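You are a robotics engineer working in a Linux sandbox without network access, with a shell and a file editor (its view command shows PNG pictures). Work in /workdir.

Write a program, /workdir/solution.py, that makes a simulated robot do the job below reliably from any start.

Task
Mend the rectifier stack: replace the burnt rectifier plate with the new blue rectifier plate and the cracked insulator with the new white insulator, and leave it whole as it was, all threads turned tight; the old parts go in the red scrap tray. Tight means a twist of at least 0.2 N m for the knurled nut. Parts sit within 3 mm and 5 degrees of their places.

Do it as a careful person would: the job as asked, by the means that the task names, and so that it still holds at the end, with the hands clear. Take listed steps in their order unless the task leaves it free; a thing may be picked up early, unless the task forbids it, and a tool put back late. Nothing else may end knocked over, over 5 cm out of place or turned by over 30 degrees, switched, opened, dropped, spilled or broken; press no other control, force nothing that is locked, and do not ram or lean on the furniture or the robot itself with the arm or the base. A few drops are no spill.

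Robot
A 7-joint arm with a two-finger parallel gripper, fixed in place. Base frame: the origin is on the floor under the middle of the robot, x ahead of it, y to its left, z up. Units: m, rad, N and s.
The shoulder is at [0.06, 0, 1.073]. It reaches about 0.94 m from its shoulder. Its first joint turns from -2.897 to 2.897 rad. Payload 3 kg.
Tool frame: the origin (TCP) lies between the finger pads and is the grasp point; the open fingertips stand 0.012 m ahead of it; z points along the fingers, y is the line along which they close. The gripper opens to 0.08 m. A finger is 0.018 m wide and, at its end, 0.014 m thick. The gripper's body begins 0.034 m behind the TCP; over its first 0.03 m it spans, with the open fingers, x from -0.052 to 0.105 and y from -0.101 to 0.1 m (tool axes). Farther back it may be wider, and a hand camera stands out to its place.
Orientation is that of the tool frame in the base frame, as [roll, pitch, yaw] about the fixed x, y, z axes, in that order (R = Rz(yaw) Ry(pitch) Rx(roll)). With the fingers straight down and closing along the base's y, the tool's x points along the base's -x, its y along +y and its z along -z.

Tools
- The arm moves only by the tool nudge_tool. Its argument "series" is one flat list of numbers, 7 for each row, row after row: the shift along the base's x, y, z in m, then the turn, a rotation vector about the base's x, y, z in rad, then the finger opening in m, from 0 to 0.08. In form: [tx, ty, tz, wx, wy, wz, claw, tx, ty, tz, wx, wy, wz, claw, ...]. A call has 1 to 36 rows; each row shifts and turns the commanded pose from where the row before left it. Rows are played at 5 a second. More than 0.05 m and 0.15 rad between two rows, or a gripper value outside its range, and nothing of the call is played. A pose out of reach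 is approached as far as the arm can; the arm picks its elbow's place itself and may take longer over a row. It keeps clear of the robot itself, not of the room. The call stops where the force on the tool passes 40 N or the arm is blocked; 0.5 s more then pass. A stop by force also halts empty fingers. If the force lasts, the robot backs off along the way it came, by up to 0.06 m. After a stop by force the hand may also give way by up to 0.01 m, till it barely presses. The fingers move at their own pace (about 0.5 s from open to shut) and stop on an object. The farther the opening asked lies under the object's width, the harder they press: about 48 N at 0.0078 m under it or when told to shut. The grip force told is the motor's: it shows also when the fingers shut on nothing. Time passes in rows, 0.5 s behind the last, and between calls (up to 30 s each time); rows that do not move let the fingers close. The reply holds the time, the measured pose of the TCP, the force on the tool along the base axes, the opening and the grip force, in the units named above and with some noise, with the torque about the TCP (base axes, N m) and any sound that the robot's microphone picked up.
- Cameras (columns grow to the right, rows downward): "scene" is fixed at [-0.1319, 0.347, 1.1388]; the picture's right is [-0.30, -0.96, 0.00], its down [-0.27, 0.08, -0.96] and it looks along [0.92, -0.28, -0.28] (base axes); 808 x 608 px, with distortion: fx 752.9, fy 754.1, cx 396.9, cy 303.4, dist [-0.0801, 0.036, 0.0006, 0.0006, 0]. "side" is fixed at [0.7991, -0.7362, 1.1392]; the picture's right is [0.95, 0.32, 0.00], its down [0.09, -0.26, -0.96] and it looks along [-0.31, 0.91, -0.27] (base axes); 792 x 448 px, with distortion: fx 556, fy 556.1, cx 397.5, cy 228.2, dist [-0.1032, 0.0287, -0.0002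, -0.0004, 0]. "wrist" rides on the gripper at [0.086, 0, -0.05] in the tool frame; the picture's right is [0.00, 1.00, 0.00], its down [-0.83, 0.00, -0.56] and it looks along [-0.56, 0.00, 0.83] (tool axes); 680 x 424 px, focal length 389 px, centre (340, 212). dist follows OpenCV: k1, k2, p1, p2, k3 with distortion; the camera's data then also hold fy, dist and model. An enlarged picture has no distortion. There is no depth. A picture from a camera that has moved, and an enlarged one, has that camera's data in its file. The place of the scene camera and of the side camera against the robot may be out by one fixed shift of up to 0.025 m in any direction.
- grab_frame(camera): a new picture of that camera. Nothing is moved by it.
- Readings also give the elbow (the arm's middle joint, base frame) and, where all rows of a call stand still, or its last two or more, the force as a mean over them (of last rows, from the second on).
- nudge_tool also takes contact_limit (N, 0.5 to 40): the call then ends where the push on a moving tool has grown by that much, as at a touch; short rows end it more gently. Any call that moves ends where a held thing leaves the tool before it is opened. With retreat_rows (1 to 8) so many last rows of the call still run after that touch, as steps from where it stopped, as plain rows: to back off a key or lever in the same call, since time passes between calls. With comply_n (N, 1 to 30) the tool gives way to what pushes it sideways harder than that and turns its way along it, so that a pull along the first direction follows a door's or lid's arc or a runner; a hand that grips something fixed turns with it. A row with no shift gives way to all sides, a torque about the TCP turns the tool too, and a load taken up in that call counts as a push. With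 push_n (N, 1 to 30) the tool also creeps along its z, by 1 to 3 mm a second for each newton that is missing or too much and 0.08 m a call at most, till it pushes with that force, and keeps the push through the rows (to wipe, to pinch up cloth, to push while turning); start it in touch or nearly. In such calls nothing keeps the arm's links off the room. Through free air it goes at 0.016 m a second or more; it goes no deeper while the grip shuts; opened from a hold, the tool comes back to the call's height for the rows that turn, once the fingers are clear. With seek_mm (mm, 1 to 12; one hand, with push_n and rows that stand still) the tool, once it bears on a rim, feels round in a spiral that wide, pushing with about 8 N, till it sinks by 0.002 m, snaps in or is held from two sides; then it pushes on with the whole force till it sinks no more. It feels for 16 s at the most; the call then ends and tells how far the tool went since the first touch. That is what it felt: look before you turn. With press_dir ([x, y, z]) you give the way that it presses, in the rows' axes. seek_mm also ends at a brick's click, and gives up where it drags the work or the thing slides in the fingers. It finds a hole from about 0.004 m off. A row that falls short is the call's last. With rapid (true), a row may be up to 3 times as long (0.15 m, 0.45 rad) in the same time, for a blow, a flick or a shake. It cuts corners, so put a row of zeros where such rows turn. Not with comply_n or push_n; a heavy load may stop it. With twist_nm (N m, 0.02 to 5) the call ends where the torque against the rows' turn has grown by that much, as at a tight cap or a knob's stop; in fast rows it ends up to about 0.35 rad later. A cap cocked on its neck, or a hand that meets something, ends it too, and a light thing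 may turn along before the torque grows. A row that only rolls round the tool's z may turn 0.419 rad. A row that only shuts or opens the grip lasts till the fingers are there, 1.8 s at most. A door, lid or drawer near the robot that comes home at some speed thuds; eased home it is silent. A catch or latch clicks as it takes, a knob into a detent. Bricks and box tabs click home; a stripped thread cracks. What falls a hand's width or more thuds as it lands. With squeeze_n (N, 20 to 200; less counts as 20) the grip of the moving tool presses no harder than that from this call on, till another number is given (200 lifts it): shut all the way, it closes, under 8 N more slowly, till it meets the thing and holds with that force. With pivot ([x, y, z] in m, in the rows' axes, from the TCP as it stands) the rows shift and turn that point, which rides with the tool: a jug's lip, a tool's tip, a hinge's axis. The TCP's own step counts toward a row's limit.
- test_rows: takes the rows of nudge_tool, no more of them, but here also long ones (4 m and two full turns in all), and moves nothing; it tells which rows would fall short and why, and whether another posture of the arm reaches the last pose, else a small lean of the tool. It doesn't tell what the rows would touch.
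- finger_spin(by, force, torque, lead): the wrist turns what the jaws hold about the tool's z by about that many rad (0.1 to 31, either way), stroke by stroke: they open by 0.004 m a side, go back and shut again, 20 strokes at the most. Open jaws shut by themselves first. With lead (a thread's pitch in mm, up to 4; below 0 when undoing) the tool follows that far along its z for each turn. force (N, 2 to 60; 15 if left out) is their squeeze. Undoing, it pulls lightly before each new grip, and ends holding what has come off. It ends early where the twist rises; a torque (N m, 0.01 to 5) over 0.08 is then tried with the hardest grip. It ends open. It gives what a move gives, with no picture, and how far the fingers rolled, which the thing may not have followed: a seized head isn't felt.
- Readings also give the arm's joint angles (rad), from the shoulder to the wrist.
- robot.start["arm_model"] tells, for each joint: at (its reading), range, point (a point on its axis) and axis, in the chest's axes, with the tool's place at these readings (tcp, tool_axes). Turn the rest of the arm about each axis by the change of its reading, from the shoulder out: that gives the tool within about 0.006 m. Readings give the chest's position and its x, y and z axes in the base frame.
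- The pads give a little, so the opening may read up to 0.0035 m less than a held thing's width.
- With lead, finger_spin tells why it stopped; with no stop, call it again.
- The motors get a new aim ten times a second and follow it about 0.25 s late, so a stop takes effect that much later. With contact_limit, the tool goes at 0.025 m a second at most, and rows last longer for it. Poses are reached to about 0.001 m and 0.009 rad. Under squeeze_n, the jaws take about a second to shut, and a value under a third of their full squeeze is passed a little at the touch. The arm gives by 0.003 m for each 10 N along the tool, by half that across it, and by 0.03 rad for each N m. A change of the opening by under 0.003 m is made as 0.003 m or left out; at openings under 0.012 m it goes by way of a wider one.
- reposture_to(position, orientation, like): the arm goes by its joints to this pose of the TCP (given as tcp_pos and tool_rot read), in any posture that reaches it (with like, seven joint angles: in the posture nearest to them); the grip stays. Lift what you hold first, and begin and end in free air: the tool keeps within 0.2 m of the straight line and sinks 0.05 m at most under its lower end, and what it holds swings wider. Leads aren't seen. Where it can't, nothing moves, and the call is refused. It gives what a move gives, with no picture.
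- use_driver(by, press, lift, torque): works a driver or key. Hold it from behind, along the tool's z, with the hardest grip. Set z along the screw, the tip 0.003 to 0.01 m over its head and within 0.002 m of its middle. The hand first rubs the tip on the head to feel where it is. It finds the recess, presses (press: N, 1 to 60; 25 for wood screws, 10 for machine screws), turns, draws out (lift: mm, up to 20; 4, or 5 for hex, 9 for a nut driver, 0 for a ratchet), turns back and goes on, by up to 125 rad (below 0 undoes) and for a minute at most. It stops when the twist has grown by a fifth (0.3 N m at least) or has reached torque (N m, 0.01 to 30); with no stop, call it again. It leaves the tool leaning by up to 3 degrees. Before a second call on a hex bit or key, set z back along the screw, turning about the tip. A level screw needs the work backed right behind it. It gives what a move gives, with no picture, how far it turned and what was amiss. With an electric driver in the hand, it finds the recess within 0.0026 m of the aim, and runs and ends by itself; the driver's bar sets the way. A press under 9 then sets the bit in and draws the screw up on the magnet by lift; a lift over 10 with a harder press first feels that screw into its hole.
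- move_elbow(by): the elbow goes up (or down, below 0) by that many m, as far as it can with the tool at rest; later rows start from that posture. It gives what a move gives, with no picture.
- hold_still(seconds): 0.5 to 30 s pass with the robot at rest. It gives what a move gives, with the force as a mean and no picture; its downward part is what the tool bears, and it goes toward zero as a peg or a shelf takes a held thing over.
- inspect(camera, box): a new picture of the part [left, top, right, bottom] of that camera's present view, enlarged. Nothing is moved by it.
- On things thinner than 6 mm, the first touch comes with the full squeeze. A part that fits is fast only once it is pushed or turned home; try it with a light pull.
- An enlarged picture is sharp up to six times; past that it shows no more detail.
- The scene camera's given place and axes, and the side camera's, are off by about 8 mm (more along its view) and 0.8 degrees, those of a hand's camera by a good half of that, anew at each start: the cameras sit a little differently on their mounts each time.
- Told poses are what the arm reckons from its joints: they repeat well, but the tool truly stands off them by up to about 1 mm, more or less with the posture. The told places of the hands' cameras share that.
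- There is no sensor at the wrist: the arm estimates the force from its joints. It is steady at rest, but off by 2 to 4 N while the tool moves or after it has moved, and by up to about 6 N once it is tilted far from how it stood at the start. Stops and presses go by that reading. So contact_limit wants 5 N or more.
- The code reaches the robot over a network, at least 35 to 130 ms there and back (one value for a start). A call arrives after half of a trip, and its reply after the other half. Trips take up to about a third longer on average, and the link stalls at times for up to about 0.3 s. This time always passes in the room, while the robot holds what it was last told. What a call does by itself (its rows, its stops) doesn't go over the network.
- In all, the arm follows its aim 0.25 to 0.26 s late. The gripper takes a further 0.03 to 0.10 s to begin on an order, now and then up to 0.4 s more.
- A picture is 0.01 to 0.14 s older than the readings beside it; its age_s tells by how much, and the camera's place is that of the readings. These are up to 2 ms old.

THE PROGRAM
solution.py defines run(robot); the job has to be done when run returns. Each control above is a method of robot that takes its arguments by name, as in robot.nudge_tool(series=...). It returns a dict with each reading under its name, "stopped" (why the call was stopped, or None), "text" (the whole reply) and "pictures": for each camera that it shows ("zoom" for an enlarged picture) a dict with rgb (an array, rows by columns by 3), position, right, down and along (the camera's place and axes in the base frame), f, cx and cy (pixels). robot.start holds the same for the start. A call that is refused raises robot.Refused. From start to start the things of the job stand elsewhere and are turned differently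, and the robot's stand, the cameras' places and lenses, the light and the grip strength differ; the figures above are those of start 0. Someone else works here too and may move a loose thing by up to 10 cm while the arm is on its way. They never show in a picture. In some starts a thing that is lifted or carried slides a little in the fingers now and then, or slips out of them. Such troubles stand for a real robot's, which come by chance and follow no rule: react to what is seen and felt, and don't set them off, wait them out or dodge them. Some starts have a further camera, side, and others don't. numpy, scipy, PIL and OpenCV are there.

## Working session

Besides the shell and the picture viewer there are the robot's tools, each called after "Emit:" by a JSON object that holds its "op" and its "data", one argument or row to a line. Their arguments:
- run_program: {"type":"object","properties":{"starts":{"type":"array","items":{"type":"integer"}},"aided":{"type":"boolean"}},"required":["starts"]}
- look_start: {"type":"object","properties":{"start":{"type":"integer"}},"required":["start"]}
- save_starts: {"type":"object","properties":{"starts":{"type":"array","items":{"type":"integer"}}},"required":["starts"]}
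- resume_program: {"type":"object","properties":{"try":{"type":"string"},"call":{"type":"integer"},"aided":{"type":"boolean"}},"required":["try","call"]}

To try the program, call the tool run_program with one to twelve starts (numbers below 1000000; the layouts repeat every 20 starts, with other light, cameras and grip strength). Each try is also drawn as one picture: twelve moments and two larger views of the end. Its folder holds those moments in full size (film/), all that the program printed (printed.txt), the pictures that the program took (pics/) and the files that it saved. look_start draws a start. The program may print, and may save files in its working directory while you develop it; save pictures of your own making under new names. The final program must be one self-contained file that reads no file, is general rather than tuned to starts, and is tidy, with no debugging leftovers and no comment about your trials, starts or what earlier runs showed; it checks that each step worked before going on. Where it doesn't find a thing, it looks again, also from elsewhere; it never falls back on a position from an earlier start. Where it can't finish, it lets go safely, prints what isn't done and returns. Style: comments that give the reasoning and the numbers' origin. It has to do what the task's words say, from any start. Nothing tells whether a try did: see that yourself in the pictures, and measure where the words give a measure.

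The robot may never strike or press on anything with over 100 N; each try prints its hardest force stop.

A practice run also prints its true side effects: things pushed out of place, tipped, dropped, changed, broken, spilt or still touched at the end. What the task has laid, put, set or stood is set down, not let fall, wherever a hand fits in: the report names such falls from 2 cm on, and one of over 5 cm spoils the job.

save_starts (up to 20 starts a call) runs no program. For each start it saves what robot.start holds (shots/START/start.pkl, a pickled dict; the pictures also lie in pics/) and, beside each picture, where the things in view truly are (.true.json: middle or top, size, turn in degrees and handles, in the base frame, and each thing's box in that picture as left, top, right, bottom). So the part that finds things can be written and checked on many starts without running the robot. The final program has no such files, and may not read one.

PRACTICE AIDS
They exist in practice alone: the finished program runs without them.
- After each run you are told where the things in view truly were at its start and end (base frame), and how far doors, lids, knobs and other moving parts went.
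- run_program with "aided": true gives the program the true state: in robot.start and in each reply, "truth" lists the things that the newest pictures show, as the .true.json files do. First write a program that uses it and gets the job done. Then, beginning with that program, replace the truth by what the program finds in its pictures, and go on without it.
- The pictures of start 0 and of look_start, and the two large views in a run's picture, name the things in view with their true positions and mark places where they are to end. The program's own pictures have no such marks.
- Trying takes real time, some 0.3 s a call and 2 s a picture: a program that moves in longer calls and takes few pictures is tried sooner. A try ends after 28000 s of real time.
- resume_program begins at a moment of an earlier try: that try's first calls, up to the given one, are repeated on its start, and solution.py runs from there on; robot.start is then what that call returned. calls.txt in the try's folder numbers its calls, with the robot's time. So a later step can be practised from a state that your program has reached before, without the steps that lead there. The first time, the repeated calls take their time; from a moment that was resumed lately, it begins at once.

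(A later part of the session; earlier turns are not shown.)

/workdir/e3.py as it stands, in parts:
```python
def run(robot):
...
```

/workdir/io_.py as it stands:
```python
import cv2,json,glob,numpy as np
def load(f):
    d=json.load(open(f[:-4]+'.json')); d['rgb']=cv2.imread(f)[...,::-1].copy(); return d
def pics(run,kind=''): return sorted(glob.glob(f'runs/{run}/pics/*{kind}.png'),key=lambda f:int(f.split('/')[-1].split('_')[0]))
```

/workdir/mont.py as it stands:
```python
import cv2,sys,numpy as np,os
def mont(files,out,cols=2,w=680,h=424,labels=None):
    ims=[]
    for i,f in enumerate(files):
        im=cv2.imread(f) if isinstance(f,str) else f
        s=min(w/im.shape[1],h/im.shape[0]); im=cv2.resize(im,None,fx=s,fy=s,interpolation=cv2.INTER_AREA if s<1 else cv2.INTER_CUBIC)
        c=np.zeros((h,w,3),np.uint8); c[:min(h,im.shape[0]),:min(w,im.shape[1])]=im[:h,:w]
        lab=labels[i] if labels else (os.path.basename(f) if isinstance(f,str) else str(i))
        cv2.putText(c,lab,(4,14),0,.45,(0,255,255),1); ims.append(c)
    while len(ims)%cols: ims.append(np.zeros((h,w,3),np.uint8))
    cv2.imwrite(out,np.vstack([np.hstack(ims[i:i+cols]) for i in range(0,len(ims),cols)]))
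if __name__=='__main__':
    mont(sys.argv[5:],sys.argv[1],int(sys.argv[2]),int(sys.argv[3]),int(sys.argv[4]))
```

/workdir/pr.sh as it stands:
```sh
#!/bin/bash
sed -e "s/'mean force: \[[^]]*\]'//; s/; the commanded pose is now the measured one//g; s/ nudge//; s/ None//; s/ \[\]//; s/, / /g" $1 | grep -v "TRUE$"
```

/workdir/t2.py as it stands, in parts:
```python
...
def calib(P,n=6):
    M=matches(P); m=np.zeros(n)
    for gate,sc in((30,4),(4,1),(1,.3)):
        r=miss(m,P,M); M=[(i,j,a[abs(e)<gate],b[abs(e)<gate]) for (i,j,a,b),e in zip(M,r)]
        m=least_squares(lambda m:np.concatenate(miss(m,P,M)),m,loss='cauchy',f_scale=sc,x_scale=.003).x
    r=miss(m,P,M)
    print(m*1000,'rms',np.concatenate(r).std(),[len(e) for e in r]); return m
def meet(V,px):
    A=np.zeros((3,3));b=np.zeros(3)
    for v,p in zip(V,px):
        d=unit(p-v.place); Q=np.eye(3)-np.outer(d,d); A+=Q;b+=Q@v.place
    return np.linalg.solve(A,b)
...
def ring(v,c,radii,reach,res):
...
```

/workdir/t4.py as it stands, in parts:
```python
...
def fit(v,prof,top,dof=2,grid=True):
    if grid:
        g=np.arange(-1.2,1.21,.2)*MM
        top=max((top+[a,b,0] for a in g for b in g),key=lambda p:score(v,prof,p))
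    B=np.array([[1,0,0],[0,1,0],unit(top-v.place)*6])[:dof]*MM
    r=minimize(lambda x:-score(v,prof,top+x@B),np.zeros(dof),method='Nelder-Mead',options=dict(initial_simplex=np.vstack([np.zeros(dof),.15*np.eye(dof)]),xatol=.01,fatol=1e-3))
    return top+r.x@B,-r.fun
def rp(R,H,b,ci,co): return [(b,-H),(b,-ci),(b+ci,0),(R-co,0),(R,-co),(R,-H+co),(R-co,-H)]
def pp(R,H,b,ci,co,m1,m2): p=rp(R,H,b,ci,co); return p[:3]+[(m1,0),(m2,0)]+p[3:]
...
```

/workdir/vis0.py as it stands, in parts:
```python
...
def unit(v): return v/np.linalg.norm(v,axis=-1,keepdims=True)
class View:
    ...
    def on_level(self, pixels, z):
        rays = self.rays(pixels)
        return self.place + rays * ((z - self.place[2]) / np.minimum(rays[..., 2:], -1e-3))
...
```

View /workdir/v/a.png

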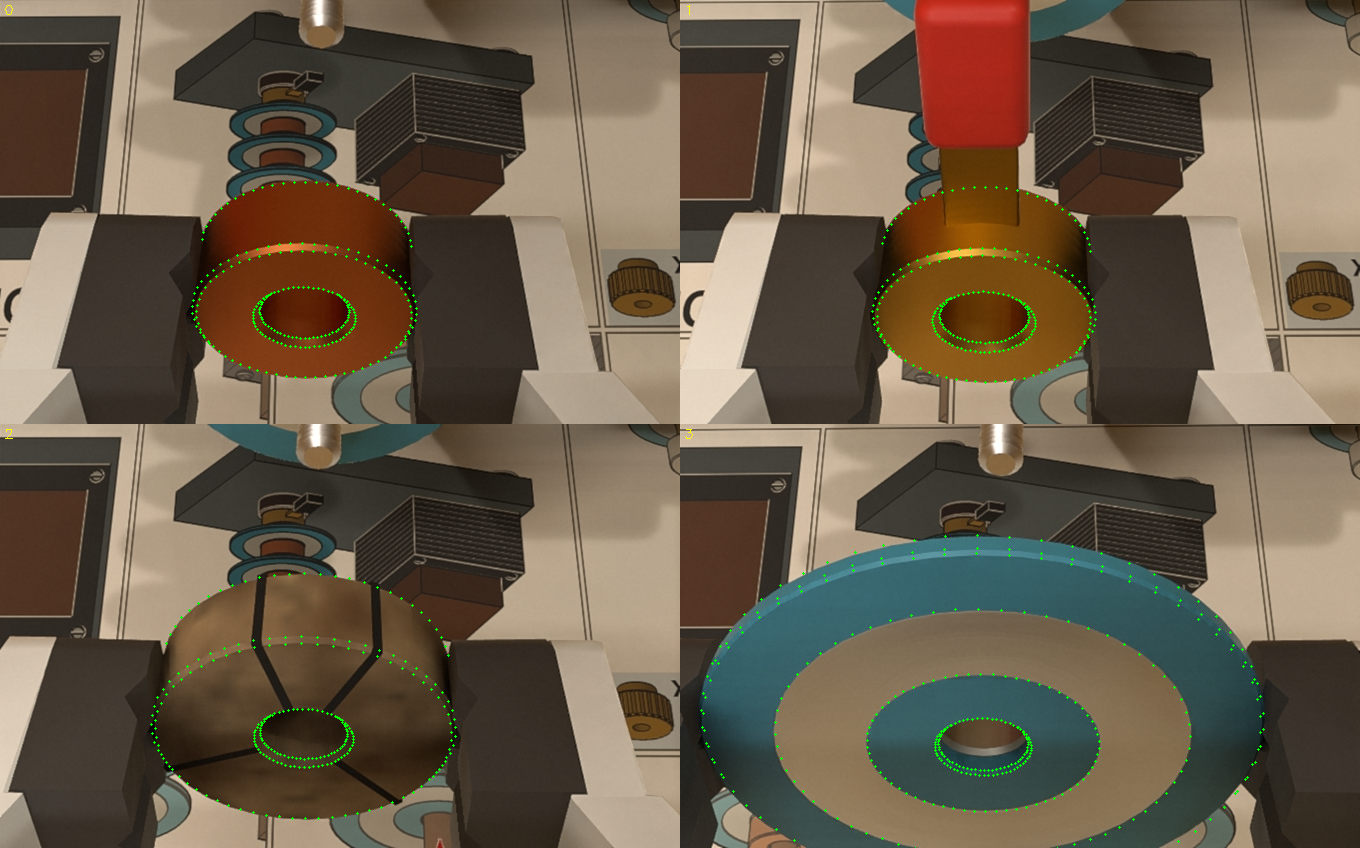

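View /workdir/v/b.png

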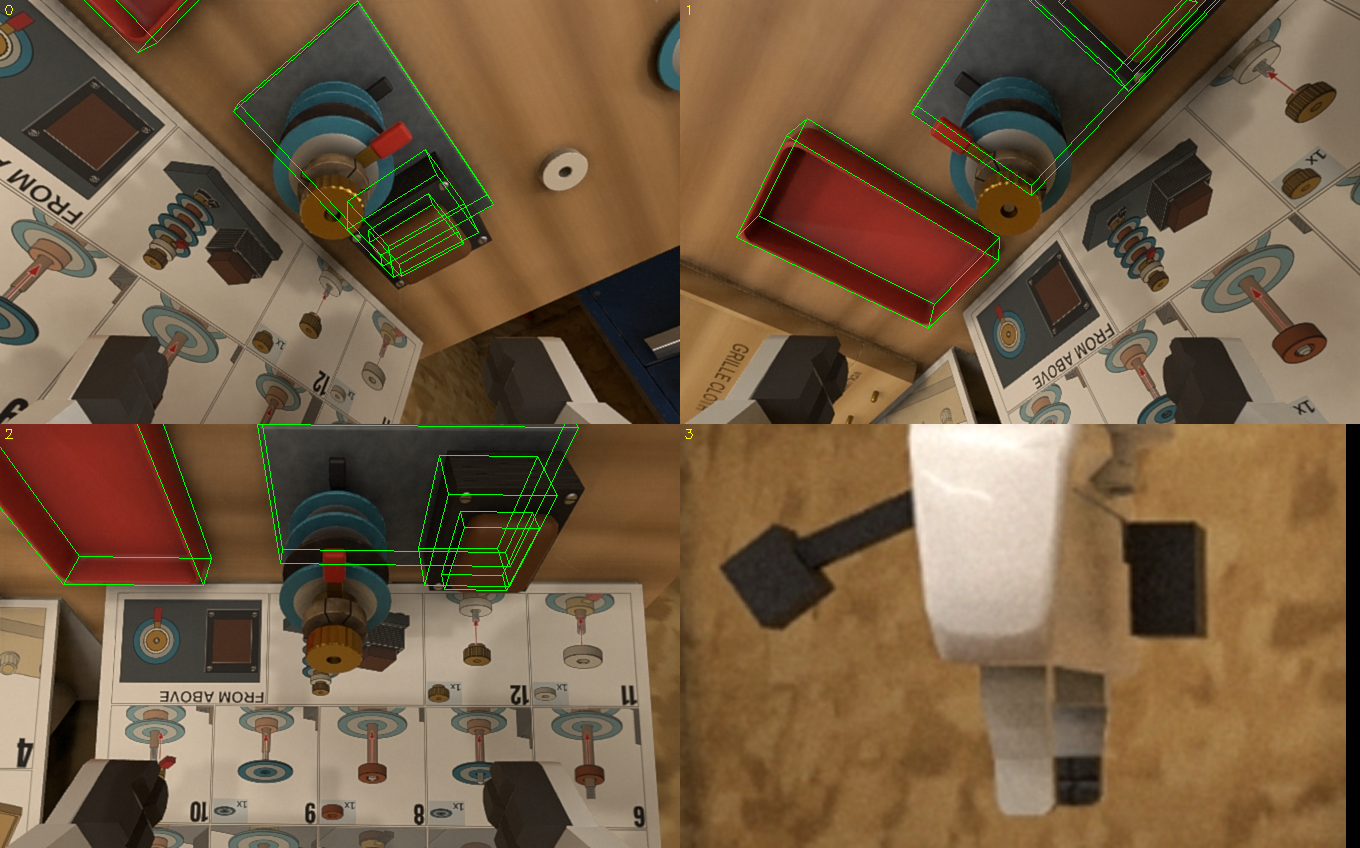

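```bash
cd /workdir; cat > t5.py <<'E'
from t4 import *
for run,c in(('005_start1',[.4643,.6392]),('005_start0',[.7117,.1238])):
  W=[load(f) for f in pics(run,'wrist')[1:8]]; m=calib(W)
  def tcp(v): t=View(v.picture); return t.place+t.axes@[0,0.086*.8267-.05*.5627,0.086*.5627+.05*.8267]
  Z=pics(run,'zoom')
  if run[-1]=='1':
    v=View(load(Z[18]),m); print('groove',(v.on_level([[170,272],[432,272],[200,216],[412,216]],tcp(v)[2]-.012)-tcp(v))*1e3)
    V=[View(W[k],m) for k in(2,4)]
    for a,b in(((444,184),(466,73)),((484,239),(571,73)),((357,236),(438,163))):
        print('screw',(meet(V,[V[0].on_level(a,.8),V[1].on_level(b,.8)])-[.4643,.6392,.7403])*1e3)
  for k,prof,z in((6,rp(12.3,10,3.35,.02,.7),-4.4),(9,rp(15,8,4.35,.6,.5),-5),(12,rp(11,8,4.4,.6,.5),-5),(15,pp(27,2,4.35,.3,.3,11.2,20),-4)):
    v=View(load(Z[k]),m); p=ring(v,tcp(v)+[0,0,z*MM],[prof[0][0]*MM,prof[-2][0]*MM],.004,.0002)[0]; p,s=fit(v,prof,p,3)
    f=unit(v.axes[:,2]*[1,1,0]); l=np.cross(UP,f); d=(p-tcp(v))*1e3; print(k,'fwd %.2f left %.2f z %.2f'%(d@f,d@l,d[2]),s)
  for k,prof,z in((8,rp(15,8,4.35,.6,.5),851.6),(11,rp(11,8,4.4,.6,.5),843.6),(14,pp(27,2,4.35,.3,.3,11.2,20),835.6),(17,rp(11,8,4.4,.6,.5),826.6)):
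    v=View(load(Z[k]),m); p,s=fit(v,prof,np.array(c+[z*MM])); q,s2=fit(v,[(0,0),(1.95,0),(3,-1.05),(3,-10)],np.array(c+[.8645])); print(k,p*1e3,round(s,2),'tip',q*1e3,round(s2,2))
E
python3 t5.py; ./pr.sh runs/005_start1/printed.txt | grep -A2 "grip 0 " | cut -c1-200
```

```text
[ 3.56  1.85  3.73  1.24 -0.07 -6.91] rms 0.29850981266210475 [147, 61, 66, 113, 79, 61, 128, 122, 163, 175, 136, 108, 67, 155, 117, 65, 154, 100, 73, 57, 141]
groove [[ 14.18   3.6  -12.  ]
 [-13.49   3.36 -12.  ]
 [ 10.3   -5.58 -12.  ]
 [-10.92  -5.76 -12.  ]]
screw [-61.59 -32.25  54.25]
screw [-111.55  -32.61   54.51]
screw [-60.95  29.52  54.85]
6 fwd -0.71 left 0.25 z -4.68 0.7372126499230749
9 fwd 1.03 left 0.15 z -5.51 0.5918303883425643
12 fwd 1.71 left 0.19 z -5.15 0.7188275456628659
15 fwd 0.69 left 0.15 z -4.42 0.6249881613864793
8 [464.37 639.59 851.6 ] 0.55 tip [464.39 639.54 864.5 ] 0.51
11 [464.4  639.59 843.6 ] 0.61 tip [464.42 639.38 864.5 ] 0.54
14 [464.41 639.49 835.6 ] 0.7 tip [464.38 639.44 864.5 ] 0.57
17 [464.86 639.48 826.6 ] 0.62 tip [464.29 639.33 864.5 ] 0.58
[ 1.79 -2.17  5.1  -1.52  4.73 -3.24] rms 0.3826298271901427 [155, 68, 59, 132, 75, 57, 128, 126, 162, 162, 131, 111, 64, 149, 102, 59, 140, 77, 70, 76, 132]
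6 fwd -1.07 left -0.45 z -4.25 0.6717272065007502
9 fwd 0.17 left -0.54 z -4.33 0.487143415967251
12 fwd 0.51 left -0.45 z -4.49 0.6532204859561015
15 fwd -0.17 left -0.47 z -3.99 0.5892998021953154
8 [711.85 123.68 851.6 ] 0.51 tip [711.81 123.72 864.5 ] 0.5
11 [711.61 123.65 843.6 ] 0.62 tip [711.49 123.49 864.5 ] 0.52
14 [711.62 123.78 835.6 ] 0.71 tip [711.75 123.71 864.5 ] 0.55
17 [712.01 123.71 826.6 ] 0.61 tip [711.74 123.65 864.5 ] 0.56
62 grip 0 RT 334 105.2 [0.4654 0.6395 0.8569] [3.14 -0.003 -1.576] F [-0.4 0.6 -0.6] [-0.26 0.15 -0.08] g 0.029 39.1 q -0.009 -0.564
63 [0.465 0.64  0.91 ] RT 341 107.1 [0.4654 0.6402 0.9104] [-3.138 0.002 -1.567] F [0.6 -0.4 -1.8] [0.06 0.06 -0.19] g 0.029 39.3 q -0.002 -0.567
   TRUE [('cracked insulator' [0.466 0.641 0.901] 1.0 1)]
--
79 grip 0 RT 358 122.7 [0.4644 0.6397 0.8477] [-3.14 0.0 -1.578] F [1.4 2.1 0.4] [-0.28 0.19 0.08] g 0.0205 39.4 q 0.019 -0.548
80 [0.465 0.64  0.91 ] RT 361 124.7 [0.4656 0.6397 0.9103] [3.138 -0.005 -1.569] F [1.8 1.0 -1.5] [-0.04 0.14 0.06] g 0.0205 39.4 q 0.028 -0.555
   TRUE [('red terminal lug' [0.466 0.627 0.902] -89.0 0)]
--
96 grip 0 RT 382 141.1 [0.4652 0.6403 0.8397] [3.136 0.004 -1.573] F [1.9 1.5 -0.3] [-0.02 0.21 -0.04] g 0.0528 39.0 q 0.031 -0.553
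97 [0.465 0.64  0.91 ] RT 387 143.3 [0.4654 0.6399 0.9096] [3.14 -0.007 -1.572] F [1.1 1.3 -1.7] [-0.18 0.13 -0.15] g 0.0528 38.9 q 0.037 -0.546
   TRUE [('blue rectifier plate' [0.465 0.64 0.78] 0.0 0) ('blue rectifier plate' [0.465 0.64 0.797] 0.0 0) ('blue rectifier plate' [0.362 0.446 0.744] -49.0 0) ('blue rectifier plate' [0.466 0.64 0.9
--
113 grip 0 RT 403 161.5 [0.4651 0.6401 0.8314] [-3.14 -0.001 -1.564] F [0.3 1.3 -0.4] [-0.14 0.03 -0.1] g 0.0211 39.2 q 0.047 -0.548
114 [0.465 0.64  0.91 ] RT 405 163.8 [0.4658 0.6401 0.9105] [3.138 0.002 -1.569] F [0.7 1.6 -1.9] [-0.22 0.11 0.11] g 0.0211 39.3 q 0.061 -0.546
   TRUE [('copper spacer' [0.465 0.64 0.789] 0.0 0) ('copper spacer' [0.465 0.64 0.806] 0.0 0) ('copper spacer' [0.466 0.641 0.901] 0.0 0)]
--
130 grip 0 RT 424 181.6 [0.4651 0.6406 0.8299] [-3.142 0.002 -1.576] F [-0.3 1.1 -0.1] [-0.02 0.06 -0.02] g 0.0512 39.1 q 0.065 -0.529
131 [0.465 0.64  0.91 ] RT 428 184.1 [0.4647 0.6396 0.91] [-3.136 -0.002 -1.57] F [0.3 0.7 -2.6] [-0.1 0.08 0.07] g 0.0512 38.7 q 0.075 -0.532
   TRUE [('burnt rectifier plate' [0.465 0.639 0.894] 16.0 1)]
```

```bash
cd /workdir; cat > t6.py <<'E'
from t4 import *
TIP=[(0,0),(1.95,0),(3,-1.05),(3,-10)]
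for run,c in(('005_start1',[.4643,.6392]),('005_start0',[.7117,.1238])):
  W=[load(f) for f in pics(run,'wrist')[1:8]]; m=calib(W)
  def tcp(v): t=View(v.picture); return t.place+t.axes@[0,0.086*.8267-.05*.5627,0.086*.5627+.05*.8267]
  Z=pics(run,'zoom'); V=[];Q=[]
  for k,prof,z in((6,rp(12.3,10,3.35,.02,.7),-4.4),(9,rp(15,8,4.35,.6,.5),-5),(12,rp(11,8,4.4,.6,.5),-5),(15,pp(27,2,4.35,.3,.3,11.2,20),-4)):
    v=View(load(Z[k]),m); p=ring(v,tcp(v)+[0,0,z*MM],[prof[0][0]*MM,prof[-2][0]*MM],.004,.0002)[0]; p,s=fit(v,prof,p,3)
    q,s2=fit(v,TIP,np.array(c+[.8645]))
    print(k,tcp(v)*1e3,p*1e3,'tip',q*1e3,round(s2,2),v.focal,v.centre)
    n=int(Z[k].split('/')[-1][:3])
    if k>6:
        w=View(load(Z[k].replace('%03d_zoom'%n,'%03d_wrist'%(n-1))),m); print('      full',tcp(w)*1e3,fit(w,prof,p)[0]*1e3)
    if s2>.4: V.append(v);Q.append(q)
  for k in (8,11,14,17):
    v=View(load(Z[k]),m); V.append(v);Q.append(fit(v,TIP,np.array(c+[.8645]))[0])
  print('tip',meet(V,Q)*1e3)
E
python3 t6.py
```

```text
[ 3.56  1.85  3.73  1.24 -0.07 -6.91] rms 0.29850981266210475 [147, 61, 66, 113, 79, 61, 128, 122, 163, 175, 136, 108, 67, 155, 117, 65, 154, 100, 73, 57, 141]
6 [465.07 638.71 909.94] [464.83 638.   905.26] tip [464.59 639.16 864.5 ] 0.55 [926.4 926.4] [340.7 -81.5]
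9 [464.78 639.13 910.55] [464.64 640.16 905.05] tip [464.33 639.26 864.5 ] 0.6 [926.4 926.4] [340.7 -81.5]
      full [464.89 639.14 910.66] [464.77 640.31 905.05]
12 [465.33 639.04 910.89] [465.13 640.76 905.74] tip [464.63 640.75 864.5 ] 0.09 [926.4 926.4] [340.7 -81.5]
      full [465.44 638.95 910.9 ] [465.25 640.78 905.74]
15 [465.55 638.78 910.08] [465.4  639.47 905.67] tip [464.58 639.33 864.5 ] 0.6 [926.4 926.4] [340.7 -81.5]
      full [465.54 638.77 910.06] [465.46 639.52 905.67]
tip [464.4  638.77 865.08]
[ 1.79 -2.17  5.1  -1.52  4.73 -3.24] rms 0.3826298271901427 [155, 68, 59, 132, 75, 57, 128, 126, 162, 162, 131, 111, 64, 149, 102, 59, 140, 77, 70, 76, 132]
6 [711.53 123.45 909.63] [711.11 122.37 905.38] tip [711.59 123.42 864.5 ] 0.47 [926.4 926.4] [340.7 -81.5]
9 [710.61 123.53 910.47] [711.11 123.28 906.14] tip [711.91 123.7  864.5 ] 0.4 [926.4 926.4] [340.7 -81.5]
      full [710.6  123.53 910.47] [711.04 123.4  906.14]
12 [710.84 123.26 909.74] [711.51 123.31 905.25] tip [707.92 124.36 864.5 ] 0.29 [926.4 926.4] [340.7 -81.5]
      full [710.83 123.26 909.74] [711.37 123.46 905.25]
15 [710.57 123.8  910.67] [710.79 123.34 906.69] tip [711.72 123.75 864.5 ] 0.49 [926.4 926.4] [340.7 -81.5]
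      full [710.71 123.79 910.71] [710.98 123.34 906.69]
tip [711.6  123.54 864.6 ]
```

```bash
cd /workdir; ls; cat vis0.py; cat t2.py
```

```text
e1.py
e2.py
e3.py
explib.py
io_.py
lay.py
mont.py
o0
o1
pics
pr.sh
runs
shots
solution.py
src
start0
t1.py
t2.py
t3.py
t4.py
t5.py
t6.py
v
vis0.py
import numpy as np, cv2
from scipy.spatial.transform import Rotation
from scipy.optimize import least_squares
MM=1e-3
UP=np.array([0,0,1.0])
def unit(v): return v/np.linalg.norm(v,axis=-1,keepdims=True)
class View:
    def __init__(self, picture, mount=np.zeros(6)):
        self.picture = picture
        self.rgb = np.asarray(picture["rgb"])
        told = np.array([picture["right"], picture["down"], picture["along"]], float).T
        told = Rotation.from_matrix(told).as_matrix()
        self.place = np.array(picture["position"], float) + told @ mount[:3]
        self.axes = told @ Rotation.from_rotvec(mount[3:6]).as_matrix()
        self.focal = np.array([picture["f"], picture.get("fy") or picture["f"]], float)*(1+mount[6] if len(mount)>6 else 1)
        self.centre = np.array([picture["cx"], picture["cy"]], float)+OFF
        dist = picture.get("dist")
        self.dist = np.zeros(5) if dist is None else np.array(dist, float)
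        self.size = np.array(self.rgb.shape[1::-1])
    def project(self, points):
        q = (np.asarray(points) - self.place) @ self.axes
        xy = q[..., :2] / np.maximum(q[..., 2:], 1e-4)
        r2 = np.minimum((xy ** 2).sum(-1, keepdims=True), 1.0)
        return xy * (1 + self.dist[0] * r2 + self.dist[1] * r2 ** 2) * self.focal + self.centre
    def rays(self, pixels):
        seen = xy = (np.asarray(pixels, float) - self.centre) / self.focal
        for _ in range(4):
            r2 = (xy ** 2).sum(-1, keepdims=True)
            xy = seen / (1 + self.dist[0] * r2 + self.dist[1] * r2 ** 2)
        return unit(np.concatenate([xy, np.ones_like(r2)], -1) @ self.axes.T)
    def on_level(self, pixels, z):
        rays = self.rays(pixels)
        return self.place + rays * ((z - self.place[2]) / np.minimum(rays[..., 2:], -1e-3))
    def sample(self, image, points):
        uv = self.project(points).astype(np.float32)
        return cv2.remap(image, uv[..., 0], uv[..., 1], cv2.INTER_LINEAR, borderMode=cv2.BORDER_REPLICATE)
OFF=-0.5
def tint(rgb):
    log = np.log(np.asarray(rgb, np.float32) + 8)
    return np.stack([log[..., 0] - log[..., 1], log[..., 2] - log[..., 1], 0.5*log[..., 1]], -1)
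TEAL,DARK,COPPER,BRASS,STEEL,BEIGE=(62,112,120),(38,27,21),(95,40,14),(140,90,18),(120,100,78),(105,78,52)
def sketch(sin_up):
    solids=[(10.5,28,36,(80,52,12))]
    for foot,c in ((36,TEAL),(53,TEAL),(70,DARK),(87,TEAL)):
        solids+=[(27,foot+6,foot+9,c),(20,foot+9,foot+9,STEEL if c==TEAL else DARK),(11,foot+9,foot+20,COPPER)]
    solids[-1]=(10.5,96,104,BRASS)
    solids+=[(15,104,112,BEIGE),(12.3,117,127,BRASS)]
    im=np.zeros((140,60,3),np.uint8); cos_up=np.sqrt(1-sin_up**2)
    for r,a,b,c in solids:
        for z in range(a,b+1):
            cv2.ellipse(im,((30,60-(z-96)*cos_up),(2*r,2*r*sin_up),0),c,-1)
    im=im[::3,::3]; v,u=np.nonzero(im.any(-1))
    return (u*3-30)*MM,(60-v*3)*MM,tint(im[v,u])
def spot_stack(view,levels):
    t=tint(cv2.GaussianBlur(view.rgb,(0,0),1.0))
    blue=t[...,1]-t[...,0]
    ridge=cv2.morphologyEx(-t[...,0],cv2.MORPH_TOPHAT,np.ones((25,25),np.uint8))
    mask=((ridge>0.3)&(t[...,0]<0.0)).astype(np.uint8)
    mask=cv2.dilate(mask,np.ones((41,41),np.uint8))
    v,u=np.nonzero(mask[::2,::2]); px=np.stack([u,v],-1)*2.0
    rays=view.rays(px); best=(-1,None)
    bins=np.round(-rays[:,2]*12)
    for b in np.unique(bins[bins>0]):
        t_,w_,model=sketch(b/12); model=model-model.mean(0); model/=np.linalg.norm(model)
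        sel=np.nonzero(bins==b)[0][:30000]
        across=unit(np.cross(rays[sel],UP)); up=np.cross(across,rays[sel])
        for z in levels:
            P=view.on_level(px[sel],z)
            a=(view.project(P+across*0.01)-px[sel]).astype(np.float32)*100; c=(view.project(P+up*0.01)-px[sel]).astype(np.float32)*100
            uv=px[sel,None].astype(np.float32)+a[:,None]*t_[:,None].astype(np.float32)+c[:,None]*w_[:,None].astype(np.float32)
            s=cv2.remap(t,uv,None,cv2.INTER_NEAREST,borderMode=cv2.BORDER_REPLICATE)
            s-=s.mean(1,keepdims=True); s=s.reshape(len(s),-1)
            sc=s@model.ravel()/np.sqrt((s*s).sum(1)+len(t_)*0.01)
            i=sc.argmax()
            if sc[i]>best[0]: best=(sc[i],P[i])
    return best
import vis0,sys,itertools,time
from vis0 import *
from io_ import *
np.set_printoptions(precision=2,suppress=True,linewidth=150)
def matches(P):
    sift=cv2.SIFT_create(2000,contrastThreshold=0.02,enable_precise_upscale=True); F=[]
    for p in P:
        k,d=sift.detectAndCompute(cv2.cvtColor(p['rgb'],cv2.COLOR_RGB2GRAY),None); F.append((np.array([q.pt for q in k]),d))
    out=[]
    for i,j in itertools.combinations(range(len(P)),2):
        m=cv2.BFMatcher().knnMatch(F[i][1],F[j][1],k=2); m=[a for a,b in m if a.distance<.7*b.distance]
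        out.append((i,j,F[i][0][[a.queryIdx for a in m]],F[j][0][[a.trainIdx for a in m]]))
    return out
def miss(m,P,M):
    V=[View(p,m) for p in P]; r=[]
    for i,j,a,b in M:
        ra,rb=V[i].rays(a),V[j].rays(b); t=unit(V[j].place-V[i].place)
        na,nb=np.cross(ra,t),np.cross(rb,t)
        r.append(389*(na*rb).sum(1)/np.sqrt((na**2).sum(1)+(nb**2).sum(1)))
    return r
def calib(P,n=6):
    M=matches(P); m=np.zeros(n)
    for gate,sc in((30,4),(4,1),(1,.3)):
        r=miss(m,P,M); M=[(i,j,a[abs(e)<gate],b[abs(e)<gate]) for (i,j,a,b),e in zip(M,r)]
        m=least_squares(lambda m:np.concatenate(miss(m,P,M)),m,loss='cauchy',f_scale=sc,x_scale=.003).x
    r=miss(m,P,M)
    print(m*1000,'rms',np.concatenate(r).std(),[len(e) for e in r]); return m
def meet(V,px):
    A=np.zeros((3,3));b=np.zeros(3)
    for v,p in zip(V,px):
        d=unit(p-v.place); Q=np.eye(3)-np.outer(d,d); A+=Q;b+=Q@v.place
    return np.linalg.solve(A,b)
def rect(v,c,half,res):
    g=np.arange(-round(half/res),round(half/res)+1)*res; X,Y=np.meshgrid(g,g)
    return v.sample(v.rgb,c+np.stack([X,Y,0*X],-1))
def ring(v,c,radii,reach,res):
    im=np.log(cv2.GaussianBlur(rect(v,c,reach+max(radii)+3*res,res).astype(np.float32),(0,0),1)+20)
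    gx,gy=cv2.Sobel(im,-1,1,0)/8,cv2.Sobel(im,-1,0,1)/8
    a,b,n=(gx*gx-gy*gy).sum(-1),2*(gx*gy).sum(-1),(gx*gx+gy*gy).sum(-1)
    n=n+0.05**2; a/=n;b/=n
    k=round(max(radii)/res)+2; X,Y=np.meshgrid(np.arange(-k,k+1),np.arange(-k,k+1)); ph=np.arctan2(Y,X); W=0
    for r in radii:
        w=np.clip(1-abs(np.hypot(X,Y)-r/res),0,1); W=W+w/w.sum()/len(radii)
    S=sum(cv2.matchTemplate(f,(W*t(2*ph)).astype(np.float32),cv2.TM_CCORR) for f,t in((a,np.cos),(b,np.sin)))
    j,i=np.unravel_index(S.argmax(),S.shape); h=S.shape[0]//2
    return c+np.array([i-h,j-h,0])*res,S.max()
if __name__=='__main__':
  for run,c in(('005_start0',[.7106,.1237,.8667]),('005_start1',[.465,.64,.8667])):
    W=[load(f) for f in pics(run,'wrist')[1:8]]; Z=[load(f) for f in pics(run,'zoom')[:6]]
    print(np.array(W[1]['right'])*1e3-np.array(Z[0]['right'])*1e3,np.array(W[2]['along'])*1e3-np.array(Z[1]['along'])*1e3,np.array(W[2]['position'])*1e3-np.array(Z[1]['position'])*1e3)
    for n,P in((6,W),(7,W),(6,W+Z),(6,Z)):
        m=calib(P,n); V=[View(z,m) for z in Z]
        hits=[ring(v,np.array(c),[.0032,.0118],.008,.0001) for v in V]
        p=meet(V,[h[0] for h in hits])
        print('   nut',(p-c)*1e3,np.array([(v.on_level(v.project(h[0]),p[2])-p)[:2]*1e3 for v,h in zip(V,hits)]).ravel())
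```

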